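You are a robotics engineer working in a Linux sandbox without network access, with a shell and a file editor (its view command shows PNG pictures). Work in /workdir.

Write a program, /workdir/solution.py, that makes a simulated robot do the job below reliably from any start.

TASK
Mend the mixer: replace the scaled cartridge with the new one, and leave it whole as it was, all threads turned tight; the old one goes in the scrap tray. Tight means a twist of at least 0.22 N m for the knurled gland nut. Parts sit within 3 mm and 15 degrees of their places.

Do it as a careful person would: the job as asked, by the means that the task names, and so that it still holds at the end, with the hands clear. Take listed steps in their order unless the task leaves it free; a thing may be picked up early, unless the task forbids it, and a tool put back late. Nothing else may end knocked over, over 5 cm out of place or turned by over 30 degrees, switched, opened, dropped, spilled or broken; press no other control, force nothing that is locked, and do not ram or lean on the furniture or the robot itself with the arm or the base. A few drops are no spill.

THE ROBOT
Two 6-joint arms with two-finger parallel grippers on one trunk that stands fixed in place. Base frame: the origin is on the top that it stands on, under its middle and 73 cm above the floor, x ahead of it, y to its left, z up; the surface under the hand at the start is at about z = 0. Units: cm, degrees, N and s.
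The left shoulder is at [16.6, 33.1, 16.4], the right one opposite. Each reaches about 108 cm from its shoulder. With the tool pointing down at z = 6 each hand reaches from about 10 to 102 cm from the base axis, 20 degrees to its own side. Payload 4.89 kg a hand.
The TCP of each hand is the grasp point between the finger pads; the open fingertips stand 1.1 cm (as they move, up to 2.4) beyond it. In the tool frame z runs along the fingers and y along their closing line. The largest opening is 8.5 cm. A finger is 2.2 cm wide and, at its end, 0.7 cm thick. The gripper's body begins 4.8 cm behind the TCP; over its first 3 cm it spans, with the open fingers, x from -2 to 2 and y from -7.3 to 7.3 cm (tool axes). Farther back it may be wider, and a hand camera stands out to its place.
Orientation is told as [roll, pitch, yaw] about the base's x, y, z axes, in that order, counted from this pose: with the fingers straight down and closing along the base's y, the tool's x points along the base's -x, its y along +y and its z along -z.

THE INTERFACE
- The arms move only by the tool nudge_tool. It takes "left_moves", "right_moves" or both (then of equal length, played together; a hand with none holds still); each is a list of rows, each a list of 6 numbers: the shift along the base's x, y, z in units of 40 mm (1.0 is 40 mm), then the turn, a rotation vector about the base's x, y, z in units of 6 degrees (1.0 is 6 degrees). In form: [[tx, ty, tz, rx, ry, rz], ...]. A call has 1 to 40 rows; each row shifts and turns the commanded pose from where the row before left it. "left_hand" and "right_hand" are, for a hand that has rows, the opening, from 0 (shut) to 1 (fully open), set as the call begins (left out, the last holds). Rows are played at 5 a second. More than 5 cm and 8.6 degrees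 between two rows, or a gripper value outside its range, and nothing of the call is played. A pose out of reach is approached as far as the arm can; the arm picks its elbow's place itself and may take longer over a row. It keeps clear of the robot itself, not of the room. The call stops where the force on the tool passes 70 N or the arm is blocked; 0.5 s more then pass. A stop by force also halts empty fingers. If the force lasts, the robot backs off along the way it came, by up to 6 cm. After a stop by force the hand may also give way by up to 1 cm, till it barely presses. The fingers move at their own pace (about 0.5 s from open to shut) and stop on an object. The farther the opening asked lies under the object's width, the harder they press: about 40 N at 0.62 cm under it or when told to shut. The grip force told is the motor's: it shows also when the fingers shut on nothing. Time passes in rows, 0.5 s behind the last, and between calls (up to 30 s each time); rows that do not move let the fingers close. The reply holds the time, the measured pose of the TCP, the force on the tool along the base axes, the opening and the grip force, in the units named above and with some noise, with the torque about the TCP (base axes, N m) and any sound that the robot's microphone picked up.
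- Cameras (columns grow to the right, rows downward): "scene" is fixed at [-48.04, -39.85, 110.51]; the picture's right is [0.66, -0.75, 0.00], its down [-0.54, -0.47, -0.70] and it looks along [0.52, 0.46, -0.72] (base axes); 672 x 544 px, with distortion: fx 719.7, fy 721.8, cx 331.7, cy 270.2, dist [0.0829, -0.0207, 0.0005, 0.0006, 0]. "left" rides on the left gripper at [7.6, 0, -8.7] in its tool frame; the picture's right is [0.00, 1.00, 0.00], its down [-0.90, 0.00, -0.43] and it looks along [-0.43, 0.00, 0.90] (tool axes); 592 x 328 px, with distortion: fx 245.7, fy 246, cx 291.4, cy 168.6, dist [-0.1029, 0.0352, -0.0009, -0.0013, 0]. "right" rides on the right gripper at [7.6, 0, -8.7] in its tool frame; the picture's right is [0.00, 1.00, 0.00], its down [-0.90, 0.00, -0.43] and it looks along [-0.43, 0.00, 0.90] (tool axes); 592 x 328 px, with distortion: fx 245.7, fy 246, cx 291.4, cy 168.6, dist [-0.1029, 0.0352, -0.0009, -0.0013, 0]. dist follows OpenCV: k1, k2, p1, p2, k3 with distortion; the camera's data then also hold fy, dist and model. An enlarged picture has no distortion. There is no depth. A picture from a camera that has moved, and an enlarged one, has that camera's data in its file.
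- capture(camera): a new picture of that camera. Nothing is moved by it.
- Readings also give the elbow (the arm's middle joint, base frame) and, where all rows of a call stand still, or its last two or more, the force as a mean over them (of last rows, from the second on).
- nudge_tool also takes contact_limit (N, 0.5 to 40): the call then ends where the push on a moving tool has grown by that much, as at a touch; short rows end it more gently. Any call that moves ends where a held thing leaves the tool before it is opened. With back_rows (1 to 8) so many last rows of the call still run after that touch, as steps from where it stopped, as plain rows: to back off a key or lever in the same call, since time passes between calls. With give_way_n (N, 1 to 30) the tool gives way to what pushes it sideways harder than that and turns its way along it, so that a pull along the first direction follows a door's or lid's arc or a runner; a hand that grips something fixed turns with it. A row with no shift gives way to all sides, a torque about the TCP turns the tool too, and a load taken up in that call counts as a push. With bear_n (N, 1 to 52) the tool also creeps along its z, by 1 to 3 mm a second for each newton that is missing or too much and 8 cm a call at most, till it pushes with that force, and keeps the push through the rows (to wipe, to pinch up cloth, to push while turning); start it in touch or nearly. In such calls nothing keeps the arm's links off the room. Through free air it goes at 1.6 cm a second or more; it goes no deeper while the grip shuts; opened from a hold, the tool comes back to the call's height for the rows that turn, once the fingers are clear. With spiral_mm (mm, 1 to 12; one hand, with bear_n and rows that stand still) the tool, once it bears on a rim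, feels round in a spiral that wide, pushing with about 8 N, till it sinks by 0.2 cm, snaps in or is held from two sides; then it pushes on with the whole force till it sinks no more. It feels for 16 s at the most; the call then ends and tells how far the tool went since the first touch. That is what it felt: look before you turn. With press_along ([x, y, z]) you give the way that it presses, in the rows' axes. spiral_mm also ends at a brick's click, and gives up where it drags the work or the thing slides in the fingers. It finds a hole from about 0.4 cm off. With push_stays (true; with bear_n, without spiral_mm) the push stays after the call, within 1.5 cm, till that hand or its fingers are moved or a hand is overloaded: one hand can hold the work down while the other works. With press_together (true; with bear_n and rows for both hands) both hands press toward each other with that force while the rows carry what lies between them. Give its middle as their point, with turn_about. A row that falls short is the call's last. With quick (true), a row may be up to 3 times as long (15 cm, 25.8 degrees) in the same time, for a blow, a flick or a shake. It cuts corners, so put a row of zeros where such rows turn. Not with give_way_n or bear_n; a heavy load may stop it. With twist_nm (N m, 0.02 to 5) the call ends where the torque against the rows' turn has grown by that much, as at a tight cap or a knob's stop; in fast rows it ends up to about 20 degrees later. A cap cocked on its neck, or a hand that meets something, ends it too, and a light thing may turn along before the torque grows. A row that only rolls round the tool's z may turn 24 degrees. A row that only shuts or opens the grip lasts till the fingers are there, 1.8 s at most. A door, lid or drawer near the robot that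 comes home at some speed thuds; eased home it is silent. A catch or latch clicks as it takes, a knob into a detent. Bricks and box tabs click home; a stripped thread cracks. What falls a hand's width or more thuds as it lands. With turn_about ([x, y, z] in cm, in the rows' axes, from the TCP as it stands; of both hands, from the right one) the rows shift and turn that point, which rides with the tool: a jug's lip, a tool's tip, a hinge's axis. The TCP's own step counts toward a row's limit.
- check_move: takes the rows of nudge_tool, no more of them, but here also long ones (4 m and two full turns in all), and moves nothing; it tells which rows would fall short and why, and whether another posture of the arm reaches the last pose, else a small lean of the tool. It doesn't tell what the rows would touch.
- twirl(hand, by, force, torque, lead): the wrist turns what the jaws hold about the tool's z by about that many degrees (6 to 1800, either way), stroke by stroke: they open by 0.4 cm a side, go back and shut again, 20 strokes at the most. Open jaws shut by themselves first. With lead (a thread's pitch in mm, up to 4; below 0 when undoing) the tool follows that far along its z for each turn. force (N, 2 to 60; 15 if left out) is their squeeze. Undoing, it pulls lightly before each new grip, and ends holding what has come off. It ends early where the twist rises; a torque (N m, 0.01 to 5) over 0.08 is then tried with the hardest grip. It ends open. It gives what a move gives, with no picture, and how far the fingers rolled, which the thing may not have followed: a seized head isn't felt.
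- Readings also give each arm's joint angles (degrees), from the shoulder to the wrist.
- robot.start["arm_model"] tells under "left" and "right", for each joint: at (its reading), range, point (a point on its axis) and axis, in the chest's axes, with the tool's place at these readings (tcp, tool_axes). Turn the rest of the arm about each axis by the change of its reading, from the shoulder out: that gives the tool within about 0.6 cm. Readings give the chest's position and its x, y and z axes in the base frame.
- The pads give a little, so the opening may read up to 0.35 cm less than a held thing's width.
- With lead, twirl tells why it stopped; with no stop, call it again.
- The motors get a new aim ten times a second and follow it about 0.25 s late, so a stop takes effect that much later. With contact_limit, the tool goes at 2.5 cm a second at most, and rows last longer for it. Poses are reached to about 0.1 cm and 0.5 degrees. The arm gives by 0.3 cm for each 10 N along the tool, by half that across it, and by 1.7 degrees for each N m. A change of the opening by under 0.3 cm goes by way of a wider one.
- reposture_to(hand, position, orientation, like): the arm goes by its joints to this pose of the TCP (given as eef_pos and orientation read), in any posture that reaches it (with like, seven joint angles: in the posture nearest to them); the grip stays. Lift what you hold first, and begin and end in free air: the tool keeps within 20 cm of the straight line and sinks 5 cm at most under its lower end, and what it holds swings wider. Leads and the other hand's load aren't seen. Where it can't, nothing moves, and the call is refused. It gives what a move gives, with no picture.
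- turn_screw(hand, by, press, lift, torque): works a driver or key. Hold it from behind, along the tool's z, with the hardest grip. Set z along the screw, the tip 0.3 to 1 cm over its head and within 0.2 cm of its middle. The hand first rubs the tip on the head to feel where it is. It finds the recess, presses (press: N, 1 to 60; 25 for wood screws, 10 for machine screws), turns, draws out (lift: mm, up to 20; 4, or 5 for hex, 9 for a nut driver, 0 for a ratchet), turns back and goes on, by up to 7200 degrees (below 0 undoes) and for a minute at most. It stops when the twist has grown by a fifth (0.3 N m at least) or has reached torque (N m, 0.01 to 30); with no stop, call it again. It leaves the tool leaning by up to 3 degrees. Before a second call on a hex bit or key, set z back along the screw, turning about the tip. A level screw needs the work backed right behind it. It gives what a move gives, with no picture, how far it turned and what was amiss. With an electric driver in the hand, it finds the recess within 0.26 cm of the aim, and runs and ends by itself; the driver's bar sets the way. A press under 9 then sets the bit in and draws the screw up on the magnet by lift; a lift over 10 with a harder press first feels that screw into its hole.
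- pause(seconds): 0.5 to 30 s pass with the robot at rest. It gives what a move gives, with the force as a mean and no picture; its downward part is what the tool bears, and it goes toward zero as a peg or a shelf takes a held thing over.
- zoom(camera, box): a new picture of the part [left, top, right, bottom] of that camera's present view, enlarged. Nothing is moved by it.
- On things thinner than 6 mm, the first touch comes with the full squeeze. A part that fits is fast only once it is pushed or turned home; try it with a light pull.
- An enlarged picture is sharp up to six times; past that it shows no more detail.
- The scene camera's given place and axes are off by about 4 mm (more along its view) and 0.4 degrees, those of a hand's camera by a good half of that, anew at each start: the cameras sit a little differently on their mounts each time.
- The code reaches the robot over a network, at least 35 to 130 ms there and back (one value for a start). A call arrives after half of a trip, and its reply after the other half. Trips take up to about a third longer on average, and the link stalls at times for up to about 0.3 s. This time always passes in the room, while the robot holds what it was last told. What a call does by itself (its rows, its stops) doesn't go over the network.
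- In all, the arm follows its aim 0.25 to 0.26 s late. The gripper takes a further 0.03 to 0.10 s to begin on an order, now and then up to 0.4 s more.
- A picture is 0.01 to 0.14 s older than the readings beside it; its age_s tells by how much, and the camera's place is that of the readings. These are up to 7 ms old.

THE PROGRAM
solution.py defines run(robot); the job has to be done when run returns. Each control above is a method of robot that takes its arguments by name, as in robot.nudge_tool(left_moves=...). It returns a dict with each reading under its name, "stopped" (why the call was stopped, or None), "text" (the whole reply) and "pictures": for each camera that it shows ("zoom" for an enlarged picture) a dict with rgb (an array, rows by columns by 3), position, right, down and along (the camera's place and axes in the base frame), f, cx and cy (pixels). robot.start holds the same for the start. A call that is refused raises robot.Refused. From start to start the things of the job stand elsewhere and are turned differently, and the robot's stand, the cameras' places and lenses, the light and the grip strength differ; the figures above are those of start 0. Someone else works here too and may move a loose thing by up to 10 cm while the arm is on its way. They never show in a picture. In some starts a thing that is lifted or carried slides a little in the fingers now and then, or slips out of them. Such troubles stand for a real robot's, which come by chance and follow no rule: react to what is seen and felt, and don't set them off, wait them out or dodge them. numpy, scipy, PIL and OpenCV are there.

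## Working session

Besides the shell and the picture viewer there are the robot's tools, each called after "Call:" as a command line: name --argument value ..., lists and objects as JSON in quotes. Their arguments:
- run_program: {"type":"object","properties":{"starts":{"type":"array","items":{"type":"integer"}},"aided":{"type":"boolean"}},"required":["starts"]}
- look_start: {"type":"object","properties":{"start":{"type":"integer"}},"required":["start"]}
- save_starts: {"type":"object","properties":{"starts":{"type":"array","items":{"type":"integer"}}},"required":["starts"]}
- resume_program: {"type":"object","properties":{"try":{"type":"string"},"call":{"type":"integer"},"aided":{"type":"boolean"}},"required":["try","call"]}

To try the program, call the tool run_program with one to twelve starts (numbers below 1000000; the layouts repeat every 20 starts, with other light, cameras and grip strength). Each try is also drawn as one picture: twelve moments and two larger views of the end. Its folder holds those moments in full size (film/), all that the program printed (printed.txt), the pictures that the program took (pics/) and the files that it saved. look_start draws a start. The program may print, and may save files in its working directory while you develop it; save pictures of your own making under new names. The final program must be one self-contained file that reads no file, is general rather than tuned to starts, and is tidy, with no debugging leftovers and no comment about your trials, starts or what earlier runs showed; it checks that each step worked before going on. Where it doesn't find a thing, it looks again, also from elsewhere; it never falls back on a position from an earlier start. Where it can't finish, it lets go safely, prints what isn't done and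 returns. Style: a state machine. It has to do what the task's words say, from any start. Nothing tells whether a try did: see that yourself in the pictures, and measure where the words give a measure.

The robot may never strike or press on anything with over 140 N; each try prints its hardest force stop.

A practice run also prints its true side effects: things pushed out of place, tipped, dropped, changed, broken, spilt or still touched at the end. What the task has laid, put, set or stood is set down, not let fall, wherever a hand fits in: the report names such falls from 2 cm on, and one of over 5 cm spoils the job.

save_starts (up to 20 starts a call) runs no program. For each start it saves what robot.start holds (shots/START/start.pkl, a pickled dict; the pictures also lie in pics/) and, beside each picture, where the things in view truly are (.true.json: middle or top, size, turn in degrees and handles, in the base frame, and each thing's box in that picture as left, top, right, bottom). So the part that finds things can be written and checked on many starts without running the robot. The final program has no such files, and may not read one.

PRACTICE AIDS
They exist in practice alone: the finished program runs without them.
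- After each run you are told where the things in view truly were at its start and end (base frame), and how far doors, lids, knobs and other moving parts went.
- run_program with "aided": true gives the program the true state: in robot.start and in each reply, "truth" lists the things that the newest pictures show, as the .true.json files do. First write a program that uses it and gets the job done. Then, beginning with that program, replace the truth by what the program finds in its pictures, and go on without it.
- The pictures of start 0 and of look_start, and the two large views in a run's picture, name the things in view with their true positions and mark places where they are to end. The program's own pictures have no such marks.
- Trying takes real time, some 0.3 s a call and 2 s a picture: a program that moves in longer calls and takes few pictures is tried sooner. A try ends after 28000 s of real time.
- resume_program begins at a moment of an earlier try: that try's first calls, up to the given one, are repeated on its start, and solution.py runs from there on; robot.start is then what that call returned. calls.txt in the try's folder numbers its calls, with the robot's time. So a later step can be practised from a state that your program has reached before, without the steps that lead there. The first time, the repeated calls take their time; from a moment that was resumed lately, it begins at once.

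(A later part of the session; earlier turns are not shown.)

```bash
cd /workdir; cat src/3*.py
```

```text
# ---------------------------------------------------------------- pictures

FINGERTIPS = ((0, 1., 2.6, 4.7, 6.5, 8.5), (2.4, 2.43, 2.39, 2.16, 1.77, 1.1))
HAND_CAMERA = frame((7.55, 0, -8.68), turn('YZ', -25.5, 90))
# Bounds of the tints, counted from the tint of the table.
COLOURS = {'table': ((-.1, -.12, -9), (.1, .12, 9)),
           'red': ((.4, -.35, -9), (9, 9, 9)),
           'blue': ((-9, .4, -9), (.12, 9, 9)),
           'brass': ((.2, -9, -9), (.8, -.4, 9)),
           'cream': ((.2, -.4, -.5), (.45, 0, 9)),
           'pale': ((.12, -.05, -.15), (.4, .35, 9)),
           'dark': ((.1, .08, -9), (.4, .35, -.05))}


def fingertip(opening):
    """How far the fingertips stand beyond the TCP."""
    return float(np.interp(opening, *FINGERTIPS))


def tint(rgb):
    """Red over green, blue over green and brightness, as logarithms."""
    logs = np.log(np.asarray(rgb, np.float32) + 6)
    return np.stack([logs[..., 0] - logs[..., 1], logs[..., 2] - logs[..., 1], logs.mean(-1)], -1)


def sample(image, pixels):
    pixels = np.asarray(pixels, np.float32)
    flat = pixels.reshape(-1, pixels.shape[-2], 2)
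    return cv2.remap(image, flat, None, cv2.INTER_LINEAR).reshape(pixels.shape[:-1] + image.shape[2:])


@dataclass
class Camera:
    """What is learnt of the hand camera: its pose in the tool frame, and the tint that it gives the table."""
    mount: np.ndarray
    table: np.ndarray = None


class View:
    """A picture of the hand camera, freed of distortion, with the pose of the tool that took it."""

    def __init__(self, picture, camera, tool, opening):
        self.f, self.middle = picture['f'], np.array([picture['cx'], picture['cy']])
        self.camera, self.tool, self.opening, self.rgb = camera, tool, opening, picture['rgb']
        self.remount(camera.mount)
        if 'dist' in picture:
            lens = lambda fy: np.array([[self.f, 0, self.middle[0]], [0, fy, self.middle[1]], [0, 0, 1]])
            self.rgb = cv2.undistort(self.rgb, lens(picture['fy']), np.array(picture['dist'], float), None, lens(self.f))
        self.size = np.array(self.rgb.shape[1::-1])
        self._blurred = {}

    def remount(self, mount):
        camera = self.tool @ mount
        self.eye, self.axes = camera[:3, 3], camera[:3, :3]

    def project(self, points):
        local = (points - self.eye) @ self.axes
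        return self.middle + self.f * local[..., :2] / np.maximum(local[..., 2:], .1)

    def scale(self, point):
        """Pixels to the cm at a point."""
        return self.f / max((point - self.eye) @ self.axes[:, 2], .1)

    def on_level(self, pixels, z):
        local = (np.asarray(pixels, float) - self.middle) / self.f
        rays = local @ self.axes[:, :2].T + self.axes[:, 2]
        return self.eye + rays * (z - self.eye[2]) / np.minimum(rays[..., 2:], -.05)

    def shows(self, points):
        """Which points lie in the picture and not behind the fingers."""
        pixels = self.project(points)
        inside = ((pixels > 3) & (pixels < self.size - 4)).all(-1)
        local = inverse(self.tool)
        eye = apply(local, self.eye)
        rays = apply(local, points) - eye
        share = 1 / np.maximum(1, np.maximum(rays[..., 2] / (fingertip(self.opening) + .1 - eye[2]), rays[..., 0] / (-1.2 - eye[0])))
        passing = eye + rays * share[..., None]
        return inside & ~((passing[..., 0] < 1.25) & (np.abs(passing[..., 1]) > self.opening / 2 - .03))

    @cached_property
    def tints(self):
        return tint(cv2.GaussianBlur(self.rgb.astype(np.float32), (0, 0), 1.))

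    def coloured(self, colour):
        """A mask of the pixels that have a colour."""
        low, high = COLOURS[colour] + self.camera.table
        return ((self.tints > low) & (self.tints < high)).all(-1).astype(np.float32)

    @cached_property
    def edges(self):
        """Thin edges: each pixel holds strength * (cos, sin) of twice the direction across its edge."""
        image = cv2.GaussianBlur(self.rgb.astype(np.float32), (0, 0), 1.)
        image /= cv2.GaussianBlur(image.mean(2), (0, 0), 12)[..., None] + 25
        dx, dy = cv2.Sobel(image, -1, 1, 0) / 8, cv2.Sobel(image, -1, 0, 1) / 8
        best = np.argmax(dx * dx + dy * dy, 2)[..., None]
        dx, dy = np.take_along_axis(dx, best, 2)[..., 0], np.take_along_axis(dy, best, 2)[..., 0]
        size = np.hypot(dx, dy) + 1e-6
        faint = max(2.5 * float(np.median(size)), .006)
        thin = cv2.Canny(np.int16(dx * 1e4), np.int16(dy * 1e4), faint * 1e4, faint * 1.6e4, L2gradient=True) > 0
        strength = thin / (size * (size + faint))
        return np.dstack([(dx * dx - dy * dy) * strength, 2 * dx * dy * strength])

    def edge_strength(self, pixels, normals, blur):
        """Near 1 where an edge with that normal runs through the pixel, 0 where none is within the blur."""
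        if blur not in self._blurred:
            self._blurred[blur] = cv2.GaussianBlur(self.edges, (0, 0), blur) * np.float32(blur * math.sqrt(2 * np.pi))
        found = sample(self._blurred[blur], pixels)
        x, y = normals[..., 0], normals[..., 1]
        return np.clip(found[..., 0] * (x * x - y * y) + found[..., 1] * 2 * x * y, 0, 1)

    def outline(self, shape, pose, others=()):
        """A shape's edges in this picture: points, pixels, normals and the share of each in the whole outline."""
        points, tangents = shape.outline(pose, self.eye)
        along = self.project(points + tangents) - self.project(points)
        lengths = np.linalg.norm(along, axis=1)
        shown = self.shows(points)
        for other in others:
            shown &= ~other[0].hides(other[1], points, self.eye)
        shares = lengths[shown] / max(lengths[shown].sum(), .6 * lengths.sum(), 1e-6)
        return points[shown], self.project(points[shown]), unit(along[shown, ::-1] * (1, -1)), shares


def match(shape, pose, view, others=()):
    """How much of a shape's outline the picture bears out, from 0 to 1."""
    points, pixels, normals, shares = view.outline(shape, pose, others)
    return float(view.edge_strength(pixels, normals, 1.5) @ shares) if len(points) else 0.


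def shift(shape, pose, view, shifts, blur):
    """The pose, moved by the one of some shifts at which the shape matches best, and that rough match."""
    points, _, normals, shares = view.outline(shape, pose)
    if len(points) < 8:
        return pose, 0.
    every = math.ceil(len(points) / 120)
    pixels = view.project(points[::every] + shifts[:, None])
    scores = view.edge_strength(pixels, normals[::every], max(1.5, round(blur))) @ shares[::every] * every
    return frame(shifts[scores.argmax()]) @ pose, scores.max()


def settle(shape, pose, views, freedom, reach=.15, axes=np.eye(3), others=()):
    """Draws a shape's outline onto the edges within reach of it.

    freedom: how far the pose may be off, as three shifts along and three turns about the axes.
    """
    slack = np.array(freedom, float) * np.repeat([1, np.pi / 180], 3)
    used = np.zeros(6)
    steps = np.linspace(-2.5, 2.5, 21)
    for progress in np.r_[np.linspace(0, 1, 8), 1, 1]:
        pivot = apply(pose, (0, 0, (shape.low[2] + shape.high[2]) / 2))
        normal_matrix, pull = np.eye(6), -used
        for view in views:
            points, pixels, normals, shares = view.outline(shape, pose, others)
            if len(points) < 8:
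                continue
            blur = max(reach * view.scale(pivot), 1.5) ** (1 - progress) * 1.5 ** progress
            found = view.edge_strength(pixels[:, None] + blur * steps[:, None] * normals[:, None], normals[:, None], .8)
            found = found * np.exp(-steps ** 2 / 2)
            weights = 150 * shares * np.minimum(found.sum(1) * blur / 8, 1) / blur ** 2
            offsets = blur * (found @ steps) / (found.sum(1) + 1e-6)
            depth = (points - view.eye) @ view.axes[:, 2]
            slope = np.c_[view.f * normals, -((pixels - view.middle) * normals).sum(1)] @ view.axes.T / depth[:, None]
            jacobian = np.c_[slope @ axes, np.cross(points - pivot, slope) @ axes] * slack
            normal_matrix = normal_matrix + jacobian.T @ (jacobian * weights[:, None])
            pull = pull + jacobian.T @ (weights * offsets)
        step = np.linalg.solve(normal_matrix, pull)
        used = used + step
        shift, spin = (step * slack).reshape(2, 3) @ axes.T
        pose = frame(pivot + shift, Rotation.from_rotvec(spin).as_matrix()) @ frame(-pivot) @ pose
    return pose


# ---------------------------------------------------------------- the room

PLATE, TRAY, LEAFLET = (10., 14., .8), (12., 10., 2.5), (19.3, 42., 26.5)
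TRAY_FLOOR = .4


class Solid:
    """The convex hull of something that stands on the table."""
    WAYS = np.array([turn('ZY', around, -up)[:, 0] for around in range(0, 360, 15) for up in (0, 20, 45, 70, 90)])

    def __init__(self, pose, points):
        self.points = apply(pose, points)
        self.ways = self.WAYS @ turn('z', bearing(pose[:3, 0])).T
        self.extent = (self.points @ self.ways.T).max(0)

    def distance(self, points):
        return (points @ self.ways.T - self.extent).max(-1)

    def shadow(self, view, border=0):
        """A mask of what it hides in a picture."""
        mask = np.zeros(view.size[::-1], np.uint8)
        pixels = view.project(self.points[(self.points - view.eye) @ view.axes[:, 2] > 1])
        if len(pixels):
            cv2.fillConvexPoly(mask, cv2.convexHull(np.int32(pixels)), 1)
        return cv2.dilate(mask, np.ones((2 * border + 1,) * 2))


def block(size):
    return corners((-size[0] / 2, -size[1] / 2, 0), (size[0] / 2, size[1] / 2, size[2]))


def beyond(pose, size, points):
    """How far points lie outside a rectangle on the table; below 0 inside it."""
    return (np.abs(apply(inverse(pose), points)) - np.divide(size, 2))[..., :2].max(-1)


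class Room:
    """Where things were last seen, and where the table is bare."""

    def __init__(self, bare, mixer, tray, leaflet):
        self.bare, self.mixer, self.tray, self.leaflet = bare, mixer, tray, leaflet
        self.parts = {}

    def seat(self, kind):
        return self.mixer @ frame(kind.seat * UP)

    def on_mixer(self, pose):
        return apart(pose[:3, 3], self.mixer[:3, 3]) < 2.5 and pose[2, 3] > 3.4

    def in_tray(self, point):
        return beyond(self.tray, TRAY, point) < -.3

    def level(self, point):
        """The height at which something rests there."""
        return PLATE[2] if beyond(self.mixer, PLATE, point) < 0 else TRAY_FLOOR if self.in_tray(point) else 0.

    def leaflet_solid(self):
        tent = block(LEAFLET)
        tent[tent[:, 2] > 0, 0] = 0
        return Solid(self.leaflet, tent)

    def tall_things(self, but=None):
        fixed = [self.leaflet_solid(), Solid(self.mixer, np.r_[prism(2.5, 5), prism(1.7, 6.4)]),
                 Solid(self.mixer, corners((-9.6, -.9, 2.5), (0, .9, 4.5))), Solid(frame(), prism(4.5, 12))]
        return fixed + [Solid(pose, kind.shape.points) for kind, pose in self.parts.items() if kind is not but]

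    def things(self, but=None):
        walls = [Solid(self.tray, corners(low, high) * flip) for flip in ((1, 1, 1), (-1, -1, 1))
                 for low, high in (((5.6, -5, 0), (6, 5, TRAY[2])), ((-6, 4.6, 0), (6, 5, TRAY[2])))]
        return self.tall_things(but) + walls + [Solid(self.mixer, block(PLATE))]


# ---------------------------------------------------------------- finding

SEEN, SURE = .5, .6     # the match from which a part counts as seen, and from which no better one is sought
DOUBT = .08             # by how much an unusual pose has to match better than a usual one
CELL = .5
MAP = grid(np.arange(-5, 72, CELL), np.arange(-55, 58, CELL))
MARKS = [(disc(.39), (x, y, .9)) for x in (-3.8, 3.8) for y in (-5.8, 5.8)] + [(disc(.47), (-.08, 0, 11.14))]


def table_tint(views):
    """The table fills most of the space before the robot."""
    points = grid(np.arange(10, 45), np.arange(-25, 35))
    return np.median(np.concatenate([sample(view.tints, view.project(points))[view.shows(points)] for view in views]), 0)


def share(views, colour, points):
    """For each point, in what share of the pictures that show it it has a colour."""
    shown = np.array([view.shows(points) for view in views])
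    hits = np.array([sample(view.coloured(colour), view.project(points)) for view in views])
    return ((hits * shown).sum(0) / np.maximum(shown.sum(0), 1)).astype(np.float32)


def find_box(inside, around, size, least):
    """The pose of the rectangle that has most of one map inside it and of another round it, or None."""
    span = np.arange(-(half := int(math.hypot(*size[:2]) / 2 / CELL) + 4), half + 1) * CELL
    best, found = least, None
    for yaw in range(-90, 90, 2):
        gap = beyond(frame(rotation=turn('z', yaw)), size, grid(span, span))
        means = [cv2.filter2D(image, -1, zone / np.float32(zone.sum()), borderType=cv2.BORDER_CONSTANT)
                 for image, zone in ((inside, gap < 0), (around, np.abs(gap - .75) < .75))]
        score = means[0] * means[1]
        if score.max() > best:
            best, found = score.max(), frame(MAP.reshape(-1, 3)[score.argmax()], turn('z', yaw))
    return found


def find_bare(views):
    """A map of where any picture shows the table itself."""
    return np.float32(share(views, 'table', MAP) > .1)


def find_tray(views):
    red = share(views, 'red', MAP + TRAY[2] * UP)
    return find_box(red, 1 - red, TRAY, .5)


def find_leaflet(bare):
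    return find_box(1 - bare, bare, LEAFLET, .3)


def find_plate(views, bare):
    return find_box(share(views, 'dark', MAP + PLATE[2] * UP), bare, PLATE, .25)


def slide(shape, pose, view, reach, step):
    """The pose, moved over the table to where the shape matches best, and that match."""
    shifts = grid(*[np.arange(-reach, reach + step / 2, step)] * 2).reshape(-1, 3)
    return shift(shape, pose, view, shifts, step * view.scale(pose[:3, 3]))


def sight_marks(view, mixer):
    """The plate's screws and the lever's dot: where each is on the mixer, and where in the picture."""
    for shape, point in MARKS:
        pose, _ = slide(shape, frame(apply(mixer, point)), view, 1., .08)
        pose = settle(shape, pose, [view], (.3, .3, 0, 0, 0, 0), .08)
        if match(shape, pose, view) > .62:
            yield view, point, view.project(pose[:3, 3])


def calibrate(sightings, mixer):
    """The camera's mount and the mixer's pose that agree best with the sightings, and how many of them agree."""
    def poses(values):
        return (HAND_CAMERA @ frame(values[:3], turn('xyz', *values[3:6])),
                frame((*values[6:8], 0)) @ mixer @ frame(rotation=turn('z', values[8])))

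    def misses(values):
        mount, pose = poses(values)
        for view, _, _ in sightings:
            view.remount(mount)
        pixels = [view.project(apply(pose, point)) - pixel for view, point, pixel in sightings]
        return np.r_[np.ravel(pixels) / .4, values / (.2, .2, .33, .25, .25, .25, 1, 1, 3)]

    best = least_squares(misses, np.zeros(9), loss='soft_l1').x
    return *poses(best), int((np.abs(misses(best)[:-9]).reshape(-1, 2).max(1) < 3).sum())


def face_spout(mixer, view):
    """Of the plate's two ways round, the one in which the lever points along -x, as the spout does."""
    return max((mixer @ frame(rotation=turn('z', yaw)) for yaw in (0, 180)),
               key=lambda pose: slide(LEVER.shape, pose @ frame(LEVER.seat * UP), view, 1., .1)[1])


def middle(kind, pose):
    return apply(pose, kind.shape.high[2] / 2 * UP)


def put_down(kind, rotation, point, level):
    """The pose of a part that is turned so and rests on a level, with its middle over a point."""
    lowest = (kind.shape.points @ rotation[2]).min()
    return frame(at_height(point - middle(kind, frame(rotation=rotation)), level - lowest), rotation)


def resting_turns(kind):
    for tilt, roll in ((0, 0), *kind.rests):
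        for yaw in range(0, 360 if tilt % 180 else max(kind.period, 1), 15):
            yield turn('ZYZ', yaw, tilt, roll)


def patches(kind, view, room):
    """Where the table holds patches of a part's colour and size that nothing else accounts for."""
    mask = np.uint8(view.coloured(kind.colour))
    for solid in room.tall_things(but=kind):
        mask[solid.shadow(view, 5) > 0] = 0
    gap = 2 * int(.15 * view.f / view.eye[2]) + 1
    _, _, stats, centres = cv2.connectedComponentsWithStats(cv2.morphologyEx(mask, cv2.MORPH_OPEN, np.ones((gap, gap))))
    for area, point in zip(stats[1:, cv2.CC_STAT_AREA], view.on_level(centres[1:], 1.5)):
        inside = (point[:2] > MAP[0, 0, :2]).all() and (point[:2] < MAP[-1, -1, :2]).all()
        if inside and 1 < area / view.scale(point) ** 2 < 40 and view.shows(point):
            yield point


def best(fits):
    return max(fits, key=lambda fit: fit[1], default=(None, 0.))


def refit(kind, pose, view, reach):
    """The pose of a part that rests about so within some reach, or propped up by something, and its match."""
    lying = abs(pose[2, 2]) < .9
    lean, spin = 5 if lying and kind.period else 0, 10 if lying or kind.period else 0
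    pose, _ = slide(kind.shape, pose, view, reach, reach / 12)
    fits = []
    for freedom, doubt in (((.4, .4, 0, lean, lean, spin), 0), ((.4, .4, .3, 10, 10, spin), DOUBT)):
        for near in (.3, .1):
            pose = settle(kind.shape, pose, [view], freedom, near)
        fits.append((pose, match(kind.shape, pose, view) - doubt))
    return best(fits)


def has_colour(kind, pose, view):
    inside = Solid(pose, kind.shape.points).shadow(view)
    return (view.coloured(kind.colour) * inside).sum() > .2 * inside.sum()


def lies_free(kind, pose, view, room):
    """Whether a fit has the part's colour, and table, plate or tray round it; a drawing or a mere edge has not."""
    solid, border = Solid(pose, kind.shape.points), int(.4 * view.scale(pose[:3, 3]))
    around = solid.shadow(view, 2 * border) - solid.shadow(view, border)
    ground = np.max([view.coloured(colour) for colour in ('table', 'dark', 'red')], 0)
    gap = min(other.distance(middle(kind, pose)) for other in room.tall_things(but=kind))
    return gap > .5 and has_colour(kind, pose, view) and (ground * around).sum() > .5 * around.sum()


def find_resting(kind, point, view, room):
    """The pose of a part that rests in any way near a point, and its match."""
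    rough = [slide(kind.shape, put_down(kind, rotation, point, room.level(point)), view, 2.4, .2) for rotation in resting_turns(kind)]
    fits = [refit(kind, pose, view, .6) for pose, _ in sorted(rough, key=lambda fit: -fit[1])[:8]]
    return best(fit for fit in fits if lies_free(kind, fit[0], view, room))


def find_on_mixer(kind, view, room):
    """The pose of a part that sits on the mixer, home or not, and its match."""
    lifts, body = np.outer(np.arange(-.2, 3.6, .05), UP), [(BODY, room.mixer)]
    rough = [shift(kind.shape, room.seat(kind) @ frame(rotation=turn('z', yaw)), view, lifts, 2.)
             for yaw in range(0, max(kind.period, 1), 15)]
    pose = settle(kind.shape, best(rough)[0], [view], (.01, .01, .3, .3, .3, 8 if kind.period else 0), .1, others=body)
    fits = [(pose, match(kind.shape, pose, view, body))]
    if fits[0][1] < SURE:
        fits += [fit for fit in cocked_fits(kind, pose[:3, :3], view, room) if room.on_mixer(fit[0]) and has_colour(kind, fit[0], view)]
    return best(fits)


def cocked_fits(kind, rotation, view, room):
    """Poses in which a part may hang aslant on the mixer, and their matches."""
    seat, body = room.seat(kind)[:3, 3], [(BODY, room.mixer)]
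    shifts = np.concatenate([grid(*[np.arange(-1.6, 1.7, .2)] * 2).reshape(-1, 3) + lift * UP for lift in (1, 2, 3, 4)])
    leans = [turn('ZYZ', way, tilt, -way) for tilt in (10, 25, 40) for way in range(0, 360, 30)]
    rough = [shift(kind.shape, frame(seat, lean @ rotation), view, shifts, .15 * view.scale(seat)) for lean in leans]
    for pose, _ in sorted(rough, key=lambda fit: -fit[1])[:5]:
        for near in (.3, .1):
            pose = settle(kind.shape, pose, [view], (.4, .4, .6, 10, 10, 10 if kind.period else 0), near, others=body)
        if pose[2, 3] > kind.seat + .4:
            yield pose, match(kind.shape, pose, view, body) - DOUBT


def find_in_hand(kind, pose, view):
    """The pose of a held part that should be about there, and its match.

    It slides mostly along the fingers; more than that is believed only if it matches clearly better.
    """
    axes, spin = view.tool[:3, :3], 5 if kind.period else 0
    fits = []
    for across, freedom, doubt in ((0, (.01, .04, .3, 0, 0, spin), 0), (.6, (.2, .04, .3, 1, 6, spin), DOUBT)):
        shifts = grid(np.arange(-across, across + .01, .075), np.arange(-.9, .91, .075)).reshape(-1, 3)[:, (0, 2, 1)] @ axes.T
        fit = settle(kind.shape, shift(kind.shape, pose, view, shifts, 2.)[0], [view], freedom, .1, axes)
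        fits.append((fit, match(kind.shape, fit, view) - doubt))
    return best(fits)
```

```bash
cd /workdir; cat src/4*.py
```

```text
# ---------------------------------------------------------------- the arms

WIDEST = 8.5
FINGERS_DOWN = np.diag([-1., 1., -1.])
ARM_LENGTH, WRIST_LENGTH, WRIST_OFFSET = 81.7, 24.2, 13.3
GIVE = .04              # how far the arm gives along the tool for each N


class Slipped(Exception):
    """The part has left the fingers."""


class Stuck(Exception):
    """The job can't go on."""


@dataclass(frozen=True, eq=False)
class Stance:
    """A pose of the tool. The yaw is not wrapped, as the wrist can't turn for ever; the pitch lifts the camera's side."""
    position: np.ndarray
    yaw: float = 0.
    pitch: float = 0.

    @cached_property
    def pose(self):
        return frame(self.position, turn('ZY', self.yaw, self.pitch) @ FINGERS_DOWN)

    @property
    def height(self):
        return self.position[2]

    def at(self, height):
        return Stance(at_height(self.position, height), self.yaw, self.pitch)

    def raised(self, by):
        return self.at(self.height + by)

    def turned_to(self, yaw):
        return Stance(self.position, yaw, self.pitch)

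    def line_to(self, goal, step, angle):
        """The stances on the straight way to a goal, at most a step and an angle apart."""
        start, end = (np.r_[stance.position, stance.yaw, stance.pitch] for stance in (self, goal))
        count = math.ceil(max(np.linalg.norm((end - start)[:3]) / step, np.linalg.norm((end - start)[3:]) / angle, 1e-6))
        return [Stance(values[:3], *values[3:]) for values in np.linspace(start, end, count + 1)[1:]]


def rows_through(poses):
    return [[*((b - a)[:3, 3] / 4).tolist(), *(Rotation.from_matrix((b @ inverse(a))[:3, :3]).as_rotvec(degrees=True) / 6).tolist()]
            for a, b in zip(poses, poses[1:])]


class Arm:
    """One arm: its last readings, and the pose that it was last told to take."""
    STILL = [0.] * 6

    def __init__(self, robot, side):
        self.robot, self.side, self.sign = robot, side, 1 if side == 'right' else -1
        self.shoulder = np.add(robot.start['chest position'], robot.start['arm_model'][side]['point'][0])
        self.base = at_height(self.shoulder, 0)
        self.camera = Camera(HAND_CAMERA)
        self.sounds = []
        self._read(robot.start)
        self._aim_here()

    def _read(self, reply):
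        self.position = np.array(reply[f'{self.side}_eef_pos'], float)
        self.pose = frame(self.position, turn('xyz', *reply[f'{self.side}_orientation']) @ FINGERS_DOWN)
        self.opening, self.squeeze = reply[f'{self.side}_width'], reply[f'{self.side}_gripper_force']
        self.force, self.torque = np.array(reply[f'{self.side}_contact_force']), reply[f'{self.side}_ft_torque']
        self.joints = reply[f'{self.side}_joint angles']
        self.sounds += re.findall(r'\b(?:snap|pop|crack)\b', ' '.join(re.findall(r'heard:.*', reply['text'])))

    def _aim_here(self):
        about = self.sign * (self.joints[0] - self.joints[6])
        yaw = about + wrap(bearing(self.pose[:3, 1]) - 90 - about)
        self.aim = self.pose @ frame(-GIVE * (self.force @ self.pose[:3, 2]) * UP)
        self.stance = Stance(self.aim[:3, 3], yaw, math.degrees(math.asin(self.pose[2, 0])))

    def _call(self, control, **arguments):
        """Runs a control of the robot, and tells why it stopped early, if it did."""
        reply = control(**arguments)
        self._read(reply)
        stop = reply['stopped']
        if stop:
            self._aim_here()
            if 'left the tool' in stop:
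                raise Slipped
            if not {'contact_limit', 'twist_nm', 'bear_n'} & set(arguments):
                raise Stuck(f'the arm was stopped: {stop}')
        return stop

    def _nudge(self, rows, opening=None, **options):
        if opening is not None:
            options[f'{self.side}_hand'] = min(opening / WIDEST, 1.)
        return self._call(self.robot.nudge_tool, **{f'{self.side}_moves': rows}, **options)

    def heading(self, stance):
        """The way that the arm points; it is also the yaw at which the wrist's turn is in the middle of its range."""
        span = apply(stance.pose, -WRIST_LENGTH * UP) - self.base
        return bearing(span) - self.sign * math.degrees(math.asin(min(1, WRIST_OFFSET / math.hypot(*span[:2]))))

    def unwound(self, stance):
        heading = self.heading(stance)
        return stance.turned_to(heading + wrap(stance.yaw - heading))

    def balls(self, stance, opening):
        """The fingers, gripper, camera and wrist as balls: their middles and radii. The last is the forearm's end."""
        tip, half = fingertip(opening), opening / 2
        fingers = [(x, half + .35, tip - .4, .4) for x in (-.7, 0, .7)] + [(x, half + .4, tip - 1.3, .6) for x in (-.5, .5)]
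        fingers += [(0, half + .8, tip - 3, 1.2), (0, half + 1.4, -3, 1.6), (0, max(half + 1, 3), -6.3, 2.2)]
        body = [(0, 0, -7, 2.5), (0, 0, -12, 4.3), (0, 0, -18, 4.5), (0, 0, -WRIST_LENGTH, 5.5), (7.5, 0, -10, 3)]
        local = np.r_[fingers, np.multiply(fingers, (1, -1, 1, 1)), body]
        aside = self.sign * towards(self.heading(stance) - 90)
        bend = apply(stance.pose, -WRIST_LENGTH * UP) + 10 * self.sign * unit(np.cross(stance.pose[:3, 2], aside))
        return np.r_[apply(stance.pose, local[:, :3]), bend + np.outer((0, 6, 16, WRIST_OFFSET), aside)], np.r_[local[:, 3], [5.5] * 4]

    def allows(self, stance):
        """Whether the arm and the wrist's turn reach so far, with the bulk of the hand above the table."""
        middles, radii = self.balls(stance, WIDEST)
        return (np.linalg.norm(middles[-1] - self.shoulder) < ARM_LENGTH - 1 and abs(stance.yaw - self.heading(stance)) < 166
                and (middles[:, 2] - radii)[radii > 2].min() > 1)

    def reaches(self, *route):
        poses = [self.aim]
        for start, goal in zip((self.stance, *route), route):
            poses += [stance.pose for stance in start.line_to(goal, 15, 30)]
        return 'every row is in reach' in self.robot.check_move(**{f'{self.side}_moves': rows_through(poses)})['text']

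    def move(self, goal, step=4., **options):
        """Moves straight to a stance, by at most a step in each row. Tells why it stopped early, if it did."""
        rows = rows_through([self.aim] + [stance.pose for stance in self.stance.line_to(goal, step, 7)])
        for first in range(0, len(rows), 40):
            if stop := self._nudge(rows[first:first + 40], **options):
                return stop
        miss = self.position - goal.position
        if np.linalg.norm(miss) > 3:
            self._aim_here()
            raise Stuck('a place is out of reach')
        trust = 0 if np.linalg.norm(self.force) > 4 else 1 if np.linalg.norm(miss) > .3 + .2 * step else .4 if step < 1 else 0
        self.stance = Stance(goal.position + trust * miss, goal.yaw, goal.pitch)
        self.aim = self.stance.pose

    def roll(self, by, **options):
        """Turns the upright tool about its axis, anticlockwise from above."""
        count = math.ceil(abs(by) / 20 + 1e-6)
        stop = self._nudge([[0, 0, 0, 0, 0, by / count / 6]] * count, **options)
        if not stop:
            self.stance = self.stance.turned_to(self.stance.yaw + by)
            self.aim = frame(self.aim[:3, 3], turn('z', by) @ self.aim[:3, :3])
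        return stop

    def set_opening(self, opening):
        self._nudge([self.STILL], opening)

    def bear(self, force, rows=(STILL,) * 3, **options):
        """Pushes along the tool with a force."""
        self._nudge(list(rows), bear_n=force, **options)
        self._aim_here()

    def wait(self, seconds):
        self._call(self.robot.pause, seconds=seconds)

    def mean_twist(self):
        """The torque that resists a clockwise turn; single readings shake too much."""
        torques = [self.torque[2]]
        for _ in range(5):
            self.wait(.5)
            torques.append(self.torque[2])
        return np.mean(torques)

    def look(self):
        return View(self.robot.capture(camera=self.side)['pictures'][self.side], self.camera, self.pose, self.opening)

    def look_at(self, point, reach):
        """An enlarged picture of all within some reach of a point."""
        lens = self.robot.start['pictures'][self.side]
        size = np.array(lens['rgb'].shape[1::-1])
        x, y, depth = apply(inverse(self.pose @ self.camera.mount), point)
        slope = np.clip(np.array([x, y]) / max(depth, 1), -1.5, 1.5)
        square = slope @ slope
        pixel = (lens['cx'], lens['cy']) + lens['f'] * slope * (1 + lens['dist'][0] * square + lens['dist'][1] * square ** 2)
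        half = size * np.clip(reach * lens['f'] / max(depth, 1) / size[1], .08, .5)
        pixel = np.clip(pixel, half, size - half)
        picture = self.robot.zoom(camera=self.side, box=[int(v) for v in (*(pixel - half), *(pixel + half))])['pictures']['zoom']
        return View(picture, self.camera, self.pose, self.opening)
```

```bash
cd /workdir; cat src/5*.py | head -420
```

```text
# ---------------------------------------------------------------- the job

State = Enum('State', 'STOW SURVEY MEASURE SEARCH APPROACH GRIP UNSCREW LIFT SET_DOWN INSERT SCREW TIGHTEN PRESS '
                      'RELEASE CHECK RECOVER RETIRE DONE')
Goal = Enum('Goal', {'TABLE': 'standing on the table', 'TRAY': 'in the scrap tray', 'MIXER': 'fitted to the mixer'})

ERRANDS = [(NEW, Goal.TABLE), *((kind, Goal.TABLE) for kind in (LEVER, DOME, NUT, RING)), (OLD, Goal.TRAY),
           *((kind, Goal.MIXER) for kind in (NEW, RING, NUT, DOME, LEVER))]
TRIES = 10              # how often a state may be entered for one errand
TRAVEL_HEIGHTS = (16, 21, 26, 32, 40)
LOOKOUTS = [((34, -18, 38), 0), ((30, -18, 38), 180), ((30, 6, 38), 180), ((30, 28, 38), 180), ((30, 22, 38), 0)]
PLATE_LOOKOUTS = [((0, 0, 26), 0), ((0, 0, 17), -60), ((0, -3, 15.5), 60), ((0, 0, 17), 150), ((0, 0, 16), 0)]
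YAWS = sorted(range(-165, 181, 15), key=abs)
LEAN = 30               # how far the hand leans to take a part that it is to stand up
DETOUR = 1.             # the cost of a grasp that only moves such a part
THREAD = 7 * 360        # more than the gland nut ever needs to be turned
TIGHT = .22             # the twist at which it is tight (N m)


@dataclass(frozen=True, eq=False)
class Grasp:
    """A way to take a part: the tool's stance, the part's width there, and how the part is to rest afterwards."""
    stance: Stance
    width: float
    resting: np.ndarray
    cost: float

    @property
    def opening(self):
        return min(self.width + 2, WIDEST)


def upright(pose):
    return pose[2, 2] > .9


def lookouts(attempt):
    """Stances from which the whole table is seen; other ones at each attempt."""
    shift = 0 if attempt == 1 else 6 * towards(100 * attempt) + 6 * UP
    return [Stance(np.add(position, shift), yaw + 20 * (attempt - 1)) for position, yaw in LOOKOUTS]


class Job:
    """The state machine. Each state is the method of that name, which gives the next state."""

    def __init__(self, robot):
        self.robot, self.arm = robot, Arm(robot, 'right')
        self.errands, self.visits = list(ERRANDS), Counter()
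        self.views, self.room = [], None
        self.grasp = None
        self.held = None        # the pose of the held part in the tool frame
        self.fast = False       # whether the part just fitted was felt to go home

    def run(self):
        state = State.STOW
        try:
            while state is not State.DONE:
                self.visits[state] += 1
                if self.visits[state] > TRIES:
                    raise Stuck(f'step {state.name} failed {TRIES} times')
                try:
                    state = getattr(self, state.name.lower())()
                except Slipped:
                    state = State.RECOVER
            print('Done: the mixer is whole with its new cartridge, and the scaled one is in the tray.')
        except (Stuck, self.robot.Refused) as reason:
            self.give_up(reason)

    @property
    def kind(self):
        return self.errands[0][0]

    @property
    def goal(self):
        return self.errands[0][1]

    @property
    def pose(self):
        """Where the errand's part is."""
        return self.room.parts.get(self.kind) if self.held is None else self.arm.pose @ self.held

    @property
    def over_seat(self):
        return self.pose[2, 3] - self.kind.seat

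    # ------------------------------------------------------------ states

    def stow(self):
        """The left arm is not needed: it swings up and aside, so that the right one reaches everything."""
        left = Arm(self.robot, 'left')
        for arm in (left, self.arm):
            arm.move(arm.stance.at(42), opening=WIDEST)
        for heading in np.linspace(left.heading(left.stance), 160, 5):
            left.move(Stance(left.base + 17 * towards(heading) + WRIST_OFFSET * towards(heading - 90) + 70 * UP, 90))
        return State.SURVEY

    def survey(self):
        self.arm.move(self.arm.stance.at(max(self.arm.stance.height, 38)))
        for stance in map(self.arm.unwound, lookouts(self.visits[State.SURVEY])):
            if self.arm.reaches(stance):
                self.arm.move(stance)
                self.views.append(self.arm.look())
        if not self.views:
            return State.SURVEY
        self.arm.camera.table = table_tint(self.views)
        bare = find_bare(self.views)
        things = find_plate(self.views, bare), find_tray(self.views), find_leaflet(bare)
        if any(thing is None for thing in things):
            return State.SURVEY
        self.room = Room(bare, *things)
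        return State.MEASURE

    def measure(self):
        """Looks at the mixer from several sides, which tells both its exact place and the camera's."""
        room, sightings, agreeing = self.room, [], 0
        room.parts = {kind: room.seat(kind) for kind in (DOME, LEVER)}
        for offset, yaw in PLATE_LOOKOUTS:
            if self.go(Stance(room.mixer[:3, 3] + offset, yaw)):
                view = self.arm.look_at(apply(room.mixer, 4 * UP), 8.5)
                if not sightings:
                    room.mixer = face_spout(room.mixer, view)
                sightings += sight_marks(view, room.mixer)
                self.arm.camera.mount, room.mixer, agreeing = calibrate(sightings, room.mixer)
                room.parts = {kind: room.seat(kind) for kind in (OLD, RING, NUT, DOME, LEVER)}
        return State.SEARCH if agreeing >= 12 else State.SURVEY

    def search(self):
        """Looks for the part around where it last was, then all over the table."""
        kind, room, attempt, fits = self.kind, self.room, self.visits[State.SEARCH], []
        near = (room.mixer if self.pose is None else self.pose)[:3, 3]
        nearby = [Stance(at_height(near, 24), self.arm.stance.yaw + yaw) for yaw in (40 * (attempt - 1), 150)]
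        for stance in nearby + lookouts(attempt):
            if best(fits)[1] < SURE and self.go(stance, WIDEST):
                points = sorted(patches(kind, self.arm.look(), room), key=lambda point: apart(point, near))[:5]
                fits += [find_resting(kind, point, self.arm.look_at(point, 5), room) for point in points]
                if self.pose is not None and stance in nearby and apart(near, room.mixer[:3, 3]) < 3:
                    fits.append(find_on_mixer(kind, self.arm.look_at(apply(room.mixer, 8 * UP), 5), room))
        pose, score = best(fits)
        if score < SEEN:
            return State.SEARCH
        room.parts[kind] = pose
        return self.judge()

    def approach(self):
        """Brings the open hand just over the part, and makes sure on the way that it is still there."""
        self.grasp = next((grasp for grasp in self.grasps() if self.go(grasp.stance.raised(7), WIDEST, then=grasp.stance)), None)
        if self.grasp is None:
            return State.SEARCH
        hover = apply(self.pose, self.kind.shape.points)[:, 2].max() + 3.4
        for height in (self.arm.stance.height, hover):
            if height < self.arm.stance.height:
                self.arm.move(self.grasp.stance.at(height), .8, opening=self.grasp.opening)
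            before = self.pose
            if not self.see():
                return State.SEARCH
            if apart(before[:3, 3], self.pose[:3, 3]) > .7:
                return State.APPROACH
            self.grasp = min(self.all_grasps(self.pose), key=lambda grasp: np.linalg.norm(grasp.stance.pose - self.grasp.stance.pose))
        return State.GRIP

    def grip(self):
        arm, grasp = self.arm, self.grasp
        arm.move(grasp.stance.at(arm.stance.height), .3, opening=grasp.opening)
        arm.move(grasp.stance, .3, contact_limit=6)
        if arm.position[2] < grasp.stance.height + .4:
            arm.set_opening(0)
            if self.gripping():
                self.held = inverse(arm.pose) @ self.pose
                return State.UNSCREW if self.kind is NUT and self.room.on_mixer(self.pose) else State.LIFT
            arm.set_opening(grasp.opening)
        arm.move(arm.stance.raised(6), 1.)
        return State.SEARCH

    def unscrew(self):
        """Turns the nut back in long strokes till it follows a light pull."""
        arm = self.arm
        least, most = self.stroke()
        for _ in range(math.ceil(THREAD / (most - least))):
            self.regrip(least)
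            arm.roll(most - least, twist_nm=1.2)
            if not arm.move(arm.stance.raised(.7), .1, contact_limit=6):
                return State.LIFT
        raise Stuck("the gland nut doesn't come off")

    def lift(self):
        arm = self.arm
        arm.move(arm.stance.raised(1.5), .3)
        arm.move(arm.stance.at(TRAVEL_HEIGHTS[0]), 1.5)
        ready = self.see_held() and upright(self.pose) and abs(arm.stance.pitch) < 10
        return State.INSERT if ready and self.goal is Goal.MIXER else State.SET_DOWN

    def set_down(self):
        arm, room = self.arm, self.room
        place = self.go_to_tray() if self.goal is Goal.TRAY else self.go_to_bare_place()
        if place is None:
            return State.SET_DOWN
        self.see_held()
        stance = self.stance_for(place, self.held)
        arm.move(stance.raised(2), 1.5)
        if self.goal is Goal.TRAY and not self.tray_below():
            return State.SET_DOWN
        if not arm.move(stance.raised(.6), .3, contact_limit=5):
            arm.move(stance.raised(-1.5), .12, contact_limit=4)
        self.check_grip()
        if arm.position[2] > stance.height + 1:
            room.bare[np.linalg.norm((MAP - place[:3, 3])[..., :2], axis=-1) < 3] = 0
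            return State.SET_DOWN
        return State.RELEASE

    def insert(self):
        arm, kind, seat = self.arm, self.kind, self.room.seat(self.kind)
        entry = (6.9 if kind is NEW else 11.) - kind.seat
        rest = .5 if kind is NUT else 0.
        for yaw in YAWS if not kind.period else range(0, 360, kind.period):
            place = seat @ frame(rotation=turn('z', yaw))
            stance = self.stance_for(place, self.held)
            if self.has_room(stance, [self.room.leaflet_solid()]) and self.go(stance.at(TRAVEL_HEIGHTS[0]), then=stance):
                break
        else:
            return State.SET_DOWN
        for height in (entry + 1, entry):
            if not self.see_held():
                return State.SET_DOWN
            arm.move(self.stance_for(place, self.held).raised(height), .3)
        arm.move(self.stance_for(place, self.held).raised(-.3), .15, contact_limit=5)
        self.see_held()
        if self.over_seat > rest + 1:
            arm.bear(10, spiral_mm=3)
        if kind.period and self.over_seat > .3:
            arm.bear(8, [[0, 0, 0, 0, 0, angle / 6] for angle in [2] * 5 + [-2] * 10 + [2] * 5])
        if self.over_seat > rest + .3:
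            arm.bear(10, spiral_mm=3)
        self.check_grip()
        if self.over_seat > rest + 1:
            return State.LIFT
        return State.SCREW if kind is NUT else State.PRESS

    def screw(self):
        """Runs the nut down in long strokes till it resists."""
        arm = self.arm
        least, most = self.stroke()
        for _ in range(math.ceil(THREAD / (most - least)) + 1):
            if arm.roll(least - arm.stance.yaw, twist_nm=TIGHT / 2):
                self.regrip((least + most) / 2)
                return State.TIGHTEN
            self.regrip(most)
        return State.RELEASE

    def tighten(self):
        """Turns on in small steps till the twist is well over what is asked, or the fingers slip at more than that."""
        twists = []
        for _ in range(16):
            self.arm.roll(-2.5)
            twists.append(self.arm.mean_twist())
            self.fast = max(twists) > 1.2 * TIGHT
            if twists[-1] > 1.6 * TIGHT or self.fast and twists[-1] < max(twists) / 2:
                break
        return State.RELEASE if self.fast else State.SCREW

    def press(self):
        self.arm.bear(18 if self.kind in (DOME, LEVER) else 8, [Arm.STILL] * 8)
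        self.fast = self.over_seat < .3
        return State.RELEASE

    def release(self):
        self.room.parts[self.kind], self.held = self.pose, None
        self.arm.set_opening(self.grasp.opening)
        self.arm.move(self.arm.stance.raised(6), 1.5)
        return State.CHECK

    def check(self):
        return self.judge() if upright(self.pose) and self.see() else State.SEARCH

    def recover(self):
        """The part has fallen: lets it come to rest before looking for it."""
        self.room.parts[self.kind], self.held, self.fast = self.pose, None, False
        self.arm.set_opening(self.grasp.opening)
        self.arm.move(self.arm.stance.at(max(self.arm.stance.height, TRAVEL_HEIGHTS[0])), 1.5)
        self.arm.wait(2)
        return State.SEARCH

    def retire(self):
        self.arm.move(self.arm.stance.at(max(self.arm.stance.height, 30)), opening=WIDEST)
        return State.DONE

    def give_up(self, reason):
        """Sets down what is held, takes the hand away, and tells what is left to do."""
        arm, steps = self.arm, []
        if self.held is not None:
            if self.over_seat > 1 or not self.room.on_mixer(self.pose):
                steps += [self.go_to_bare_place, lambda: arm.move(arm.stance.at(1), .3, contact_limit=5)]
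            steps.append(lambda: arm.set_opening(self.grasp.opening))
        print(f'Gave up: {reason}.')
        for step in steps + [self.retire]:
            try:
                step()
            except (Slipped, Stuck, self.robot.Refused) as trouble:
                print(f'While letting go: {trouble}.')
        print('Not done: ' + '; '.join(f'{kind.name} {goal.value}' for kind, goal in self.errands) + '.')

    # ------------------------------------------------------------ judging

    def judge(self):
        """Goes on to the next errand if the part is where this one wants it."""
        kind, room, pose = self.kind, self.room, self.pose
        if self.goal is Goal.TABLE:
            done = upright(pose) and not room.on_mixer(pose) and not room.in_tray(pose[:3, 3])
        elif self.goal is Goal.TRAY:
            done = room.in_tray(middle(kind, pose))
        else:
            snapped = kind is not DOME or self.arm.sounds[-1:] == ['snap']
            askew = kind.period and abs(wrap(bearing(pose[:3, 0]) - bearing(room.mixer[:3, 0]), kind.period)) > 10
            done = self.fast and snapped and room.on_mixer(pose) and abs(self.over_seat) < .35 and not askew
        self.fast = False
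        if done:
            self.errands.pop(0)
            self.visits.clear()
        return State.APPROACH if self.errands else State.RETIRE

    def see(self):
        """Looks whether the part is still about where it was, and notes exactly where."""
        kind, room = self.kind, self.room
        view = self.arm.look_at(middle(kind, self.pose), 4.5)
        if room.on_mixer(self.pose):
            pose, score = find_on_mixer(kind, view, room)
            if abs(pose[2, 3] - kind.seat) < .35:
                pose = frame(room.seat(kind)[:3, 3], turn('z', bearing((pose if kind.period else self.pose)[:3, 0])))
        else:
            pose, score = refit(kind, self.pose, view, 1.5)
        if score > SEEN - .05:
            room.parts[kind] = pose
        return score > SEEN - .05

    def gripping(self):
        return abs(self.arm.opening - self.grasp.width) < .5 and self.arm.squeeze > 8

    def check_grip(self):
        if self.arm.opening < self.grasp.width / 2 or self.arm.squeeze < 8:
            raise Slipped

    def see_held(self):
        """Looks how the part sits in the fingers now."""
        self.check_grip()
        pose, score = find_in_hand(self.kind, self.pose, self.arm.look_at(apply(self.arm.pose, UP), 3.6))
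        if score > .3:
            self.held = inverse(self.arm.pose) @ pose
        return score > .3

    def tray_below(self):
        view = self.arm.look()
        floor = apply(self.room.tray, grid(np.arange(-4, 4.1, .5), np.arange(-3, 3.1, .5)) + TRAY_FLOOR * UP)
        return self.all_coloured(view, 'red', floor.reshape(-1, 3))

    def all_coloured(self, view, colour, points):
        """Whether nearly all of the points that the held part doesn't hide have a colour."""
        hidden = Solid(self.pose, self.kind.shape.points).shadow(view, 8)
        points = points[view.shows(points) & (sample(hidden, view.project(points)) == 0)]
        return len(points) > 20 and share([view], colour, points).mean() > .96

    # ------------------------------------------------------------ planning

    def stance_for(self, pose, held):
        """The stance in which a part that is held so has that pose, as nearly as the fingers' level line allows."""
        tool = pose @ inverse(held)
        stance = Stance(np.zeros(3), bearing(tool[:3, 1]) - 90, math.degrees(math.asin(tool[2, 0])))
        return self.arm.unwound(Stance(pose[:3, 3] - apply(stance.pose, held[:3, 3]), stance.yaw, stance.pitch))

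    def clearance(self, stances, solids, opening):
        balls = [self.arm.balls(stance, opening) for stance in stances]
        if self.held is not None:
            points = apply(self.held, self.kind.shape.points[::40])
            balls += [(apply(stance.pose, points), np.zeros(len(points))) for stance in stances]
        middles, radii = (np.concatenate(column) for column in zip(*balls))
        return min((solid.distance(middles) - radii).min() for solid in solids)

    def has_room(self, stance, solids, margin=1.):
        return self.arm.allows(stance) and self.clearance([stance], solids, self.grasp.opening) > margin

    def go(self, goal, opening=None, then=None):
        """Goes up, across and down to a stance, if that is free and in reach, and so is a further one."""
        arm, goal = self.arm, self.arm.unwound(goal)
        solids, width = self.room.things(but=self.kind if self.held is not None else None), opening or arm.opening
        if self.clearance([goal], solids, width) < 0:
            return False
        for height in TRAVEL_HEIGHTS:
            up, over = (stance.at(max(stance.height, height)) for stance in (arm.stance, goal))
            if self.clearance(up.line_to(over, 2, 12), solids, width) > 1.5 and arm.reaches(up, over, goal, then or goal):
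                if up.height > arm.stance.height + .3:
                    arm.move(up, 2.5)
                arm.move(over, opening=opening)
                if over.height > goal.height:
                    arm.move(goal, 2.5)
                return True
        return False

    def all_grasps(self, pose):
        grasps = upright_grasps(self.kind, pose) if upright(pose) else fallen_grasps(self.kind, pose, self.goal is not Goal.TRAY)
        return [replace(grasp, stance=self.arm.unwound(grasp.stance)) for grasp in grasps]

    def grasps(self):
        """The ways to take the part that leave the hand room, the best first."""
        solids = [self.room.leaflet_solid()] if self.room.on_mixer(self.pose) else self.room.things(but=self.kind)
        room = {grasp: self.clearance([grasp.stance], solids, grasp.opening)
                for grasp in self.all_grasps(self.pose) if self.arm.allows(grasp.stance)}
        return sorted((grasp for grasp in room if room[grasp] > -.2), key=lambda grasp: grasp.cost - min(room[grasp], 1.5))

    def handy(self, place, solids):
        """Whether the part could well be taken from a place again."""
        return any(grasp.cost < DETOUR and self.has_room(grasp.stance, solids, 2) and self.arm.allows(grasp.stance.at(24))
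                   for grasp in self.all_grasps(place))

    def go_to_bare_place(self):
        """Takes the held part over a free place near the mixer, and gives its pose there; None if that is taken."""
        room, kind = self.room, self.kind
        solids = room.things(but=kind)
        points = MAP[::4, ::4][cv2.distanceTransform(np.uint8(room.bare), cv2.DIST_L2, 5)[::4, ::4] * CELL > 5]
        points = points[np.min([solid.distance(points) for solid in solids], 0) > 6.5]
        points = points[np.min([np.linalg.norm(points - self.arm.base * (abs(k), k, 0), axis=1) for k in (-1, 0, 1)], 0) > 22]
        for point in sorted(points, key=lambda point: apart(point, room.mixer[:3, 3])):
            for yaw in sorted(range(-150, 181, 30), key=abs):
```

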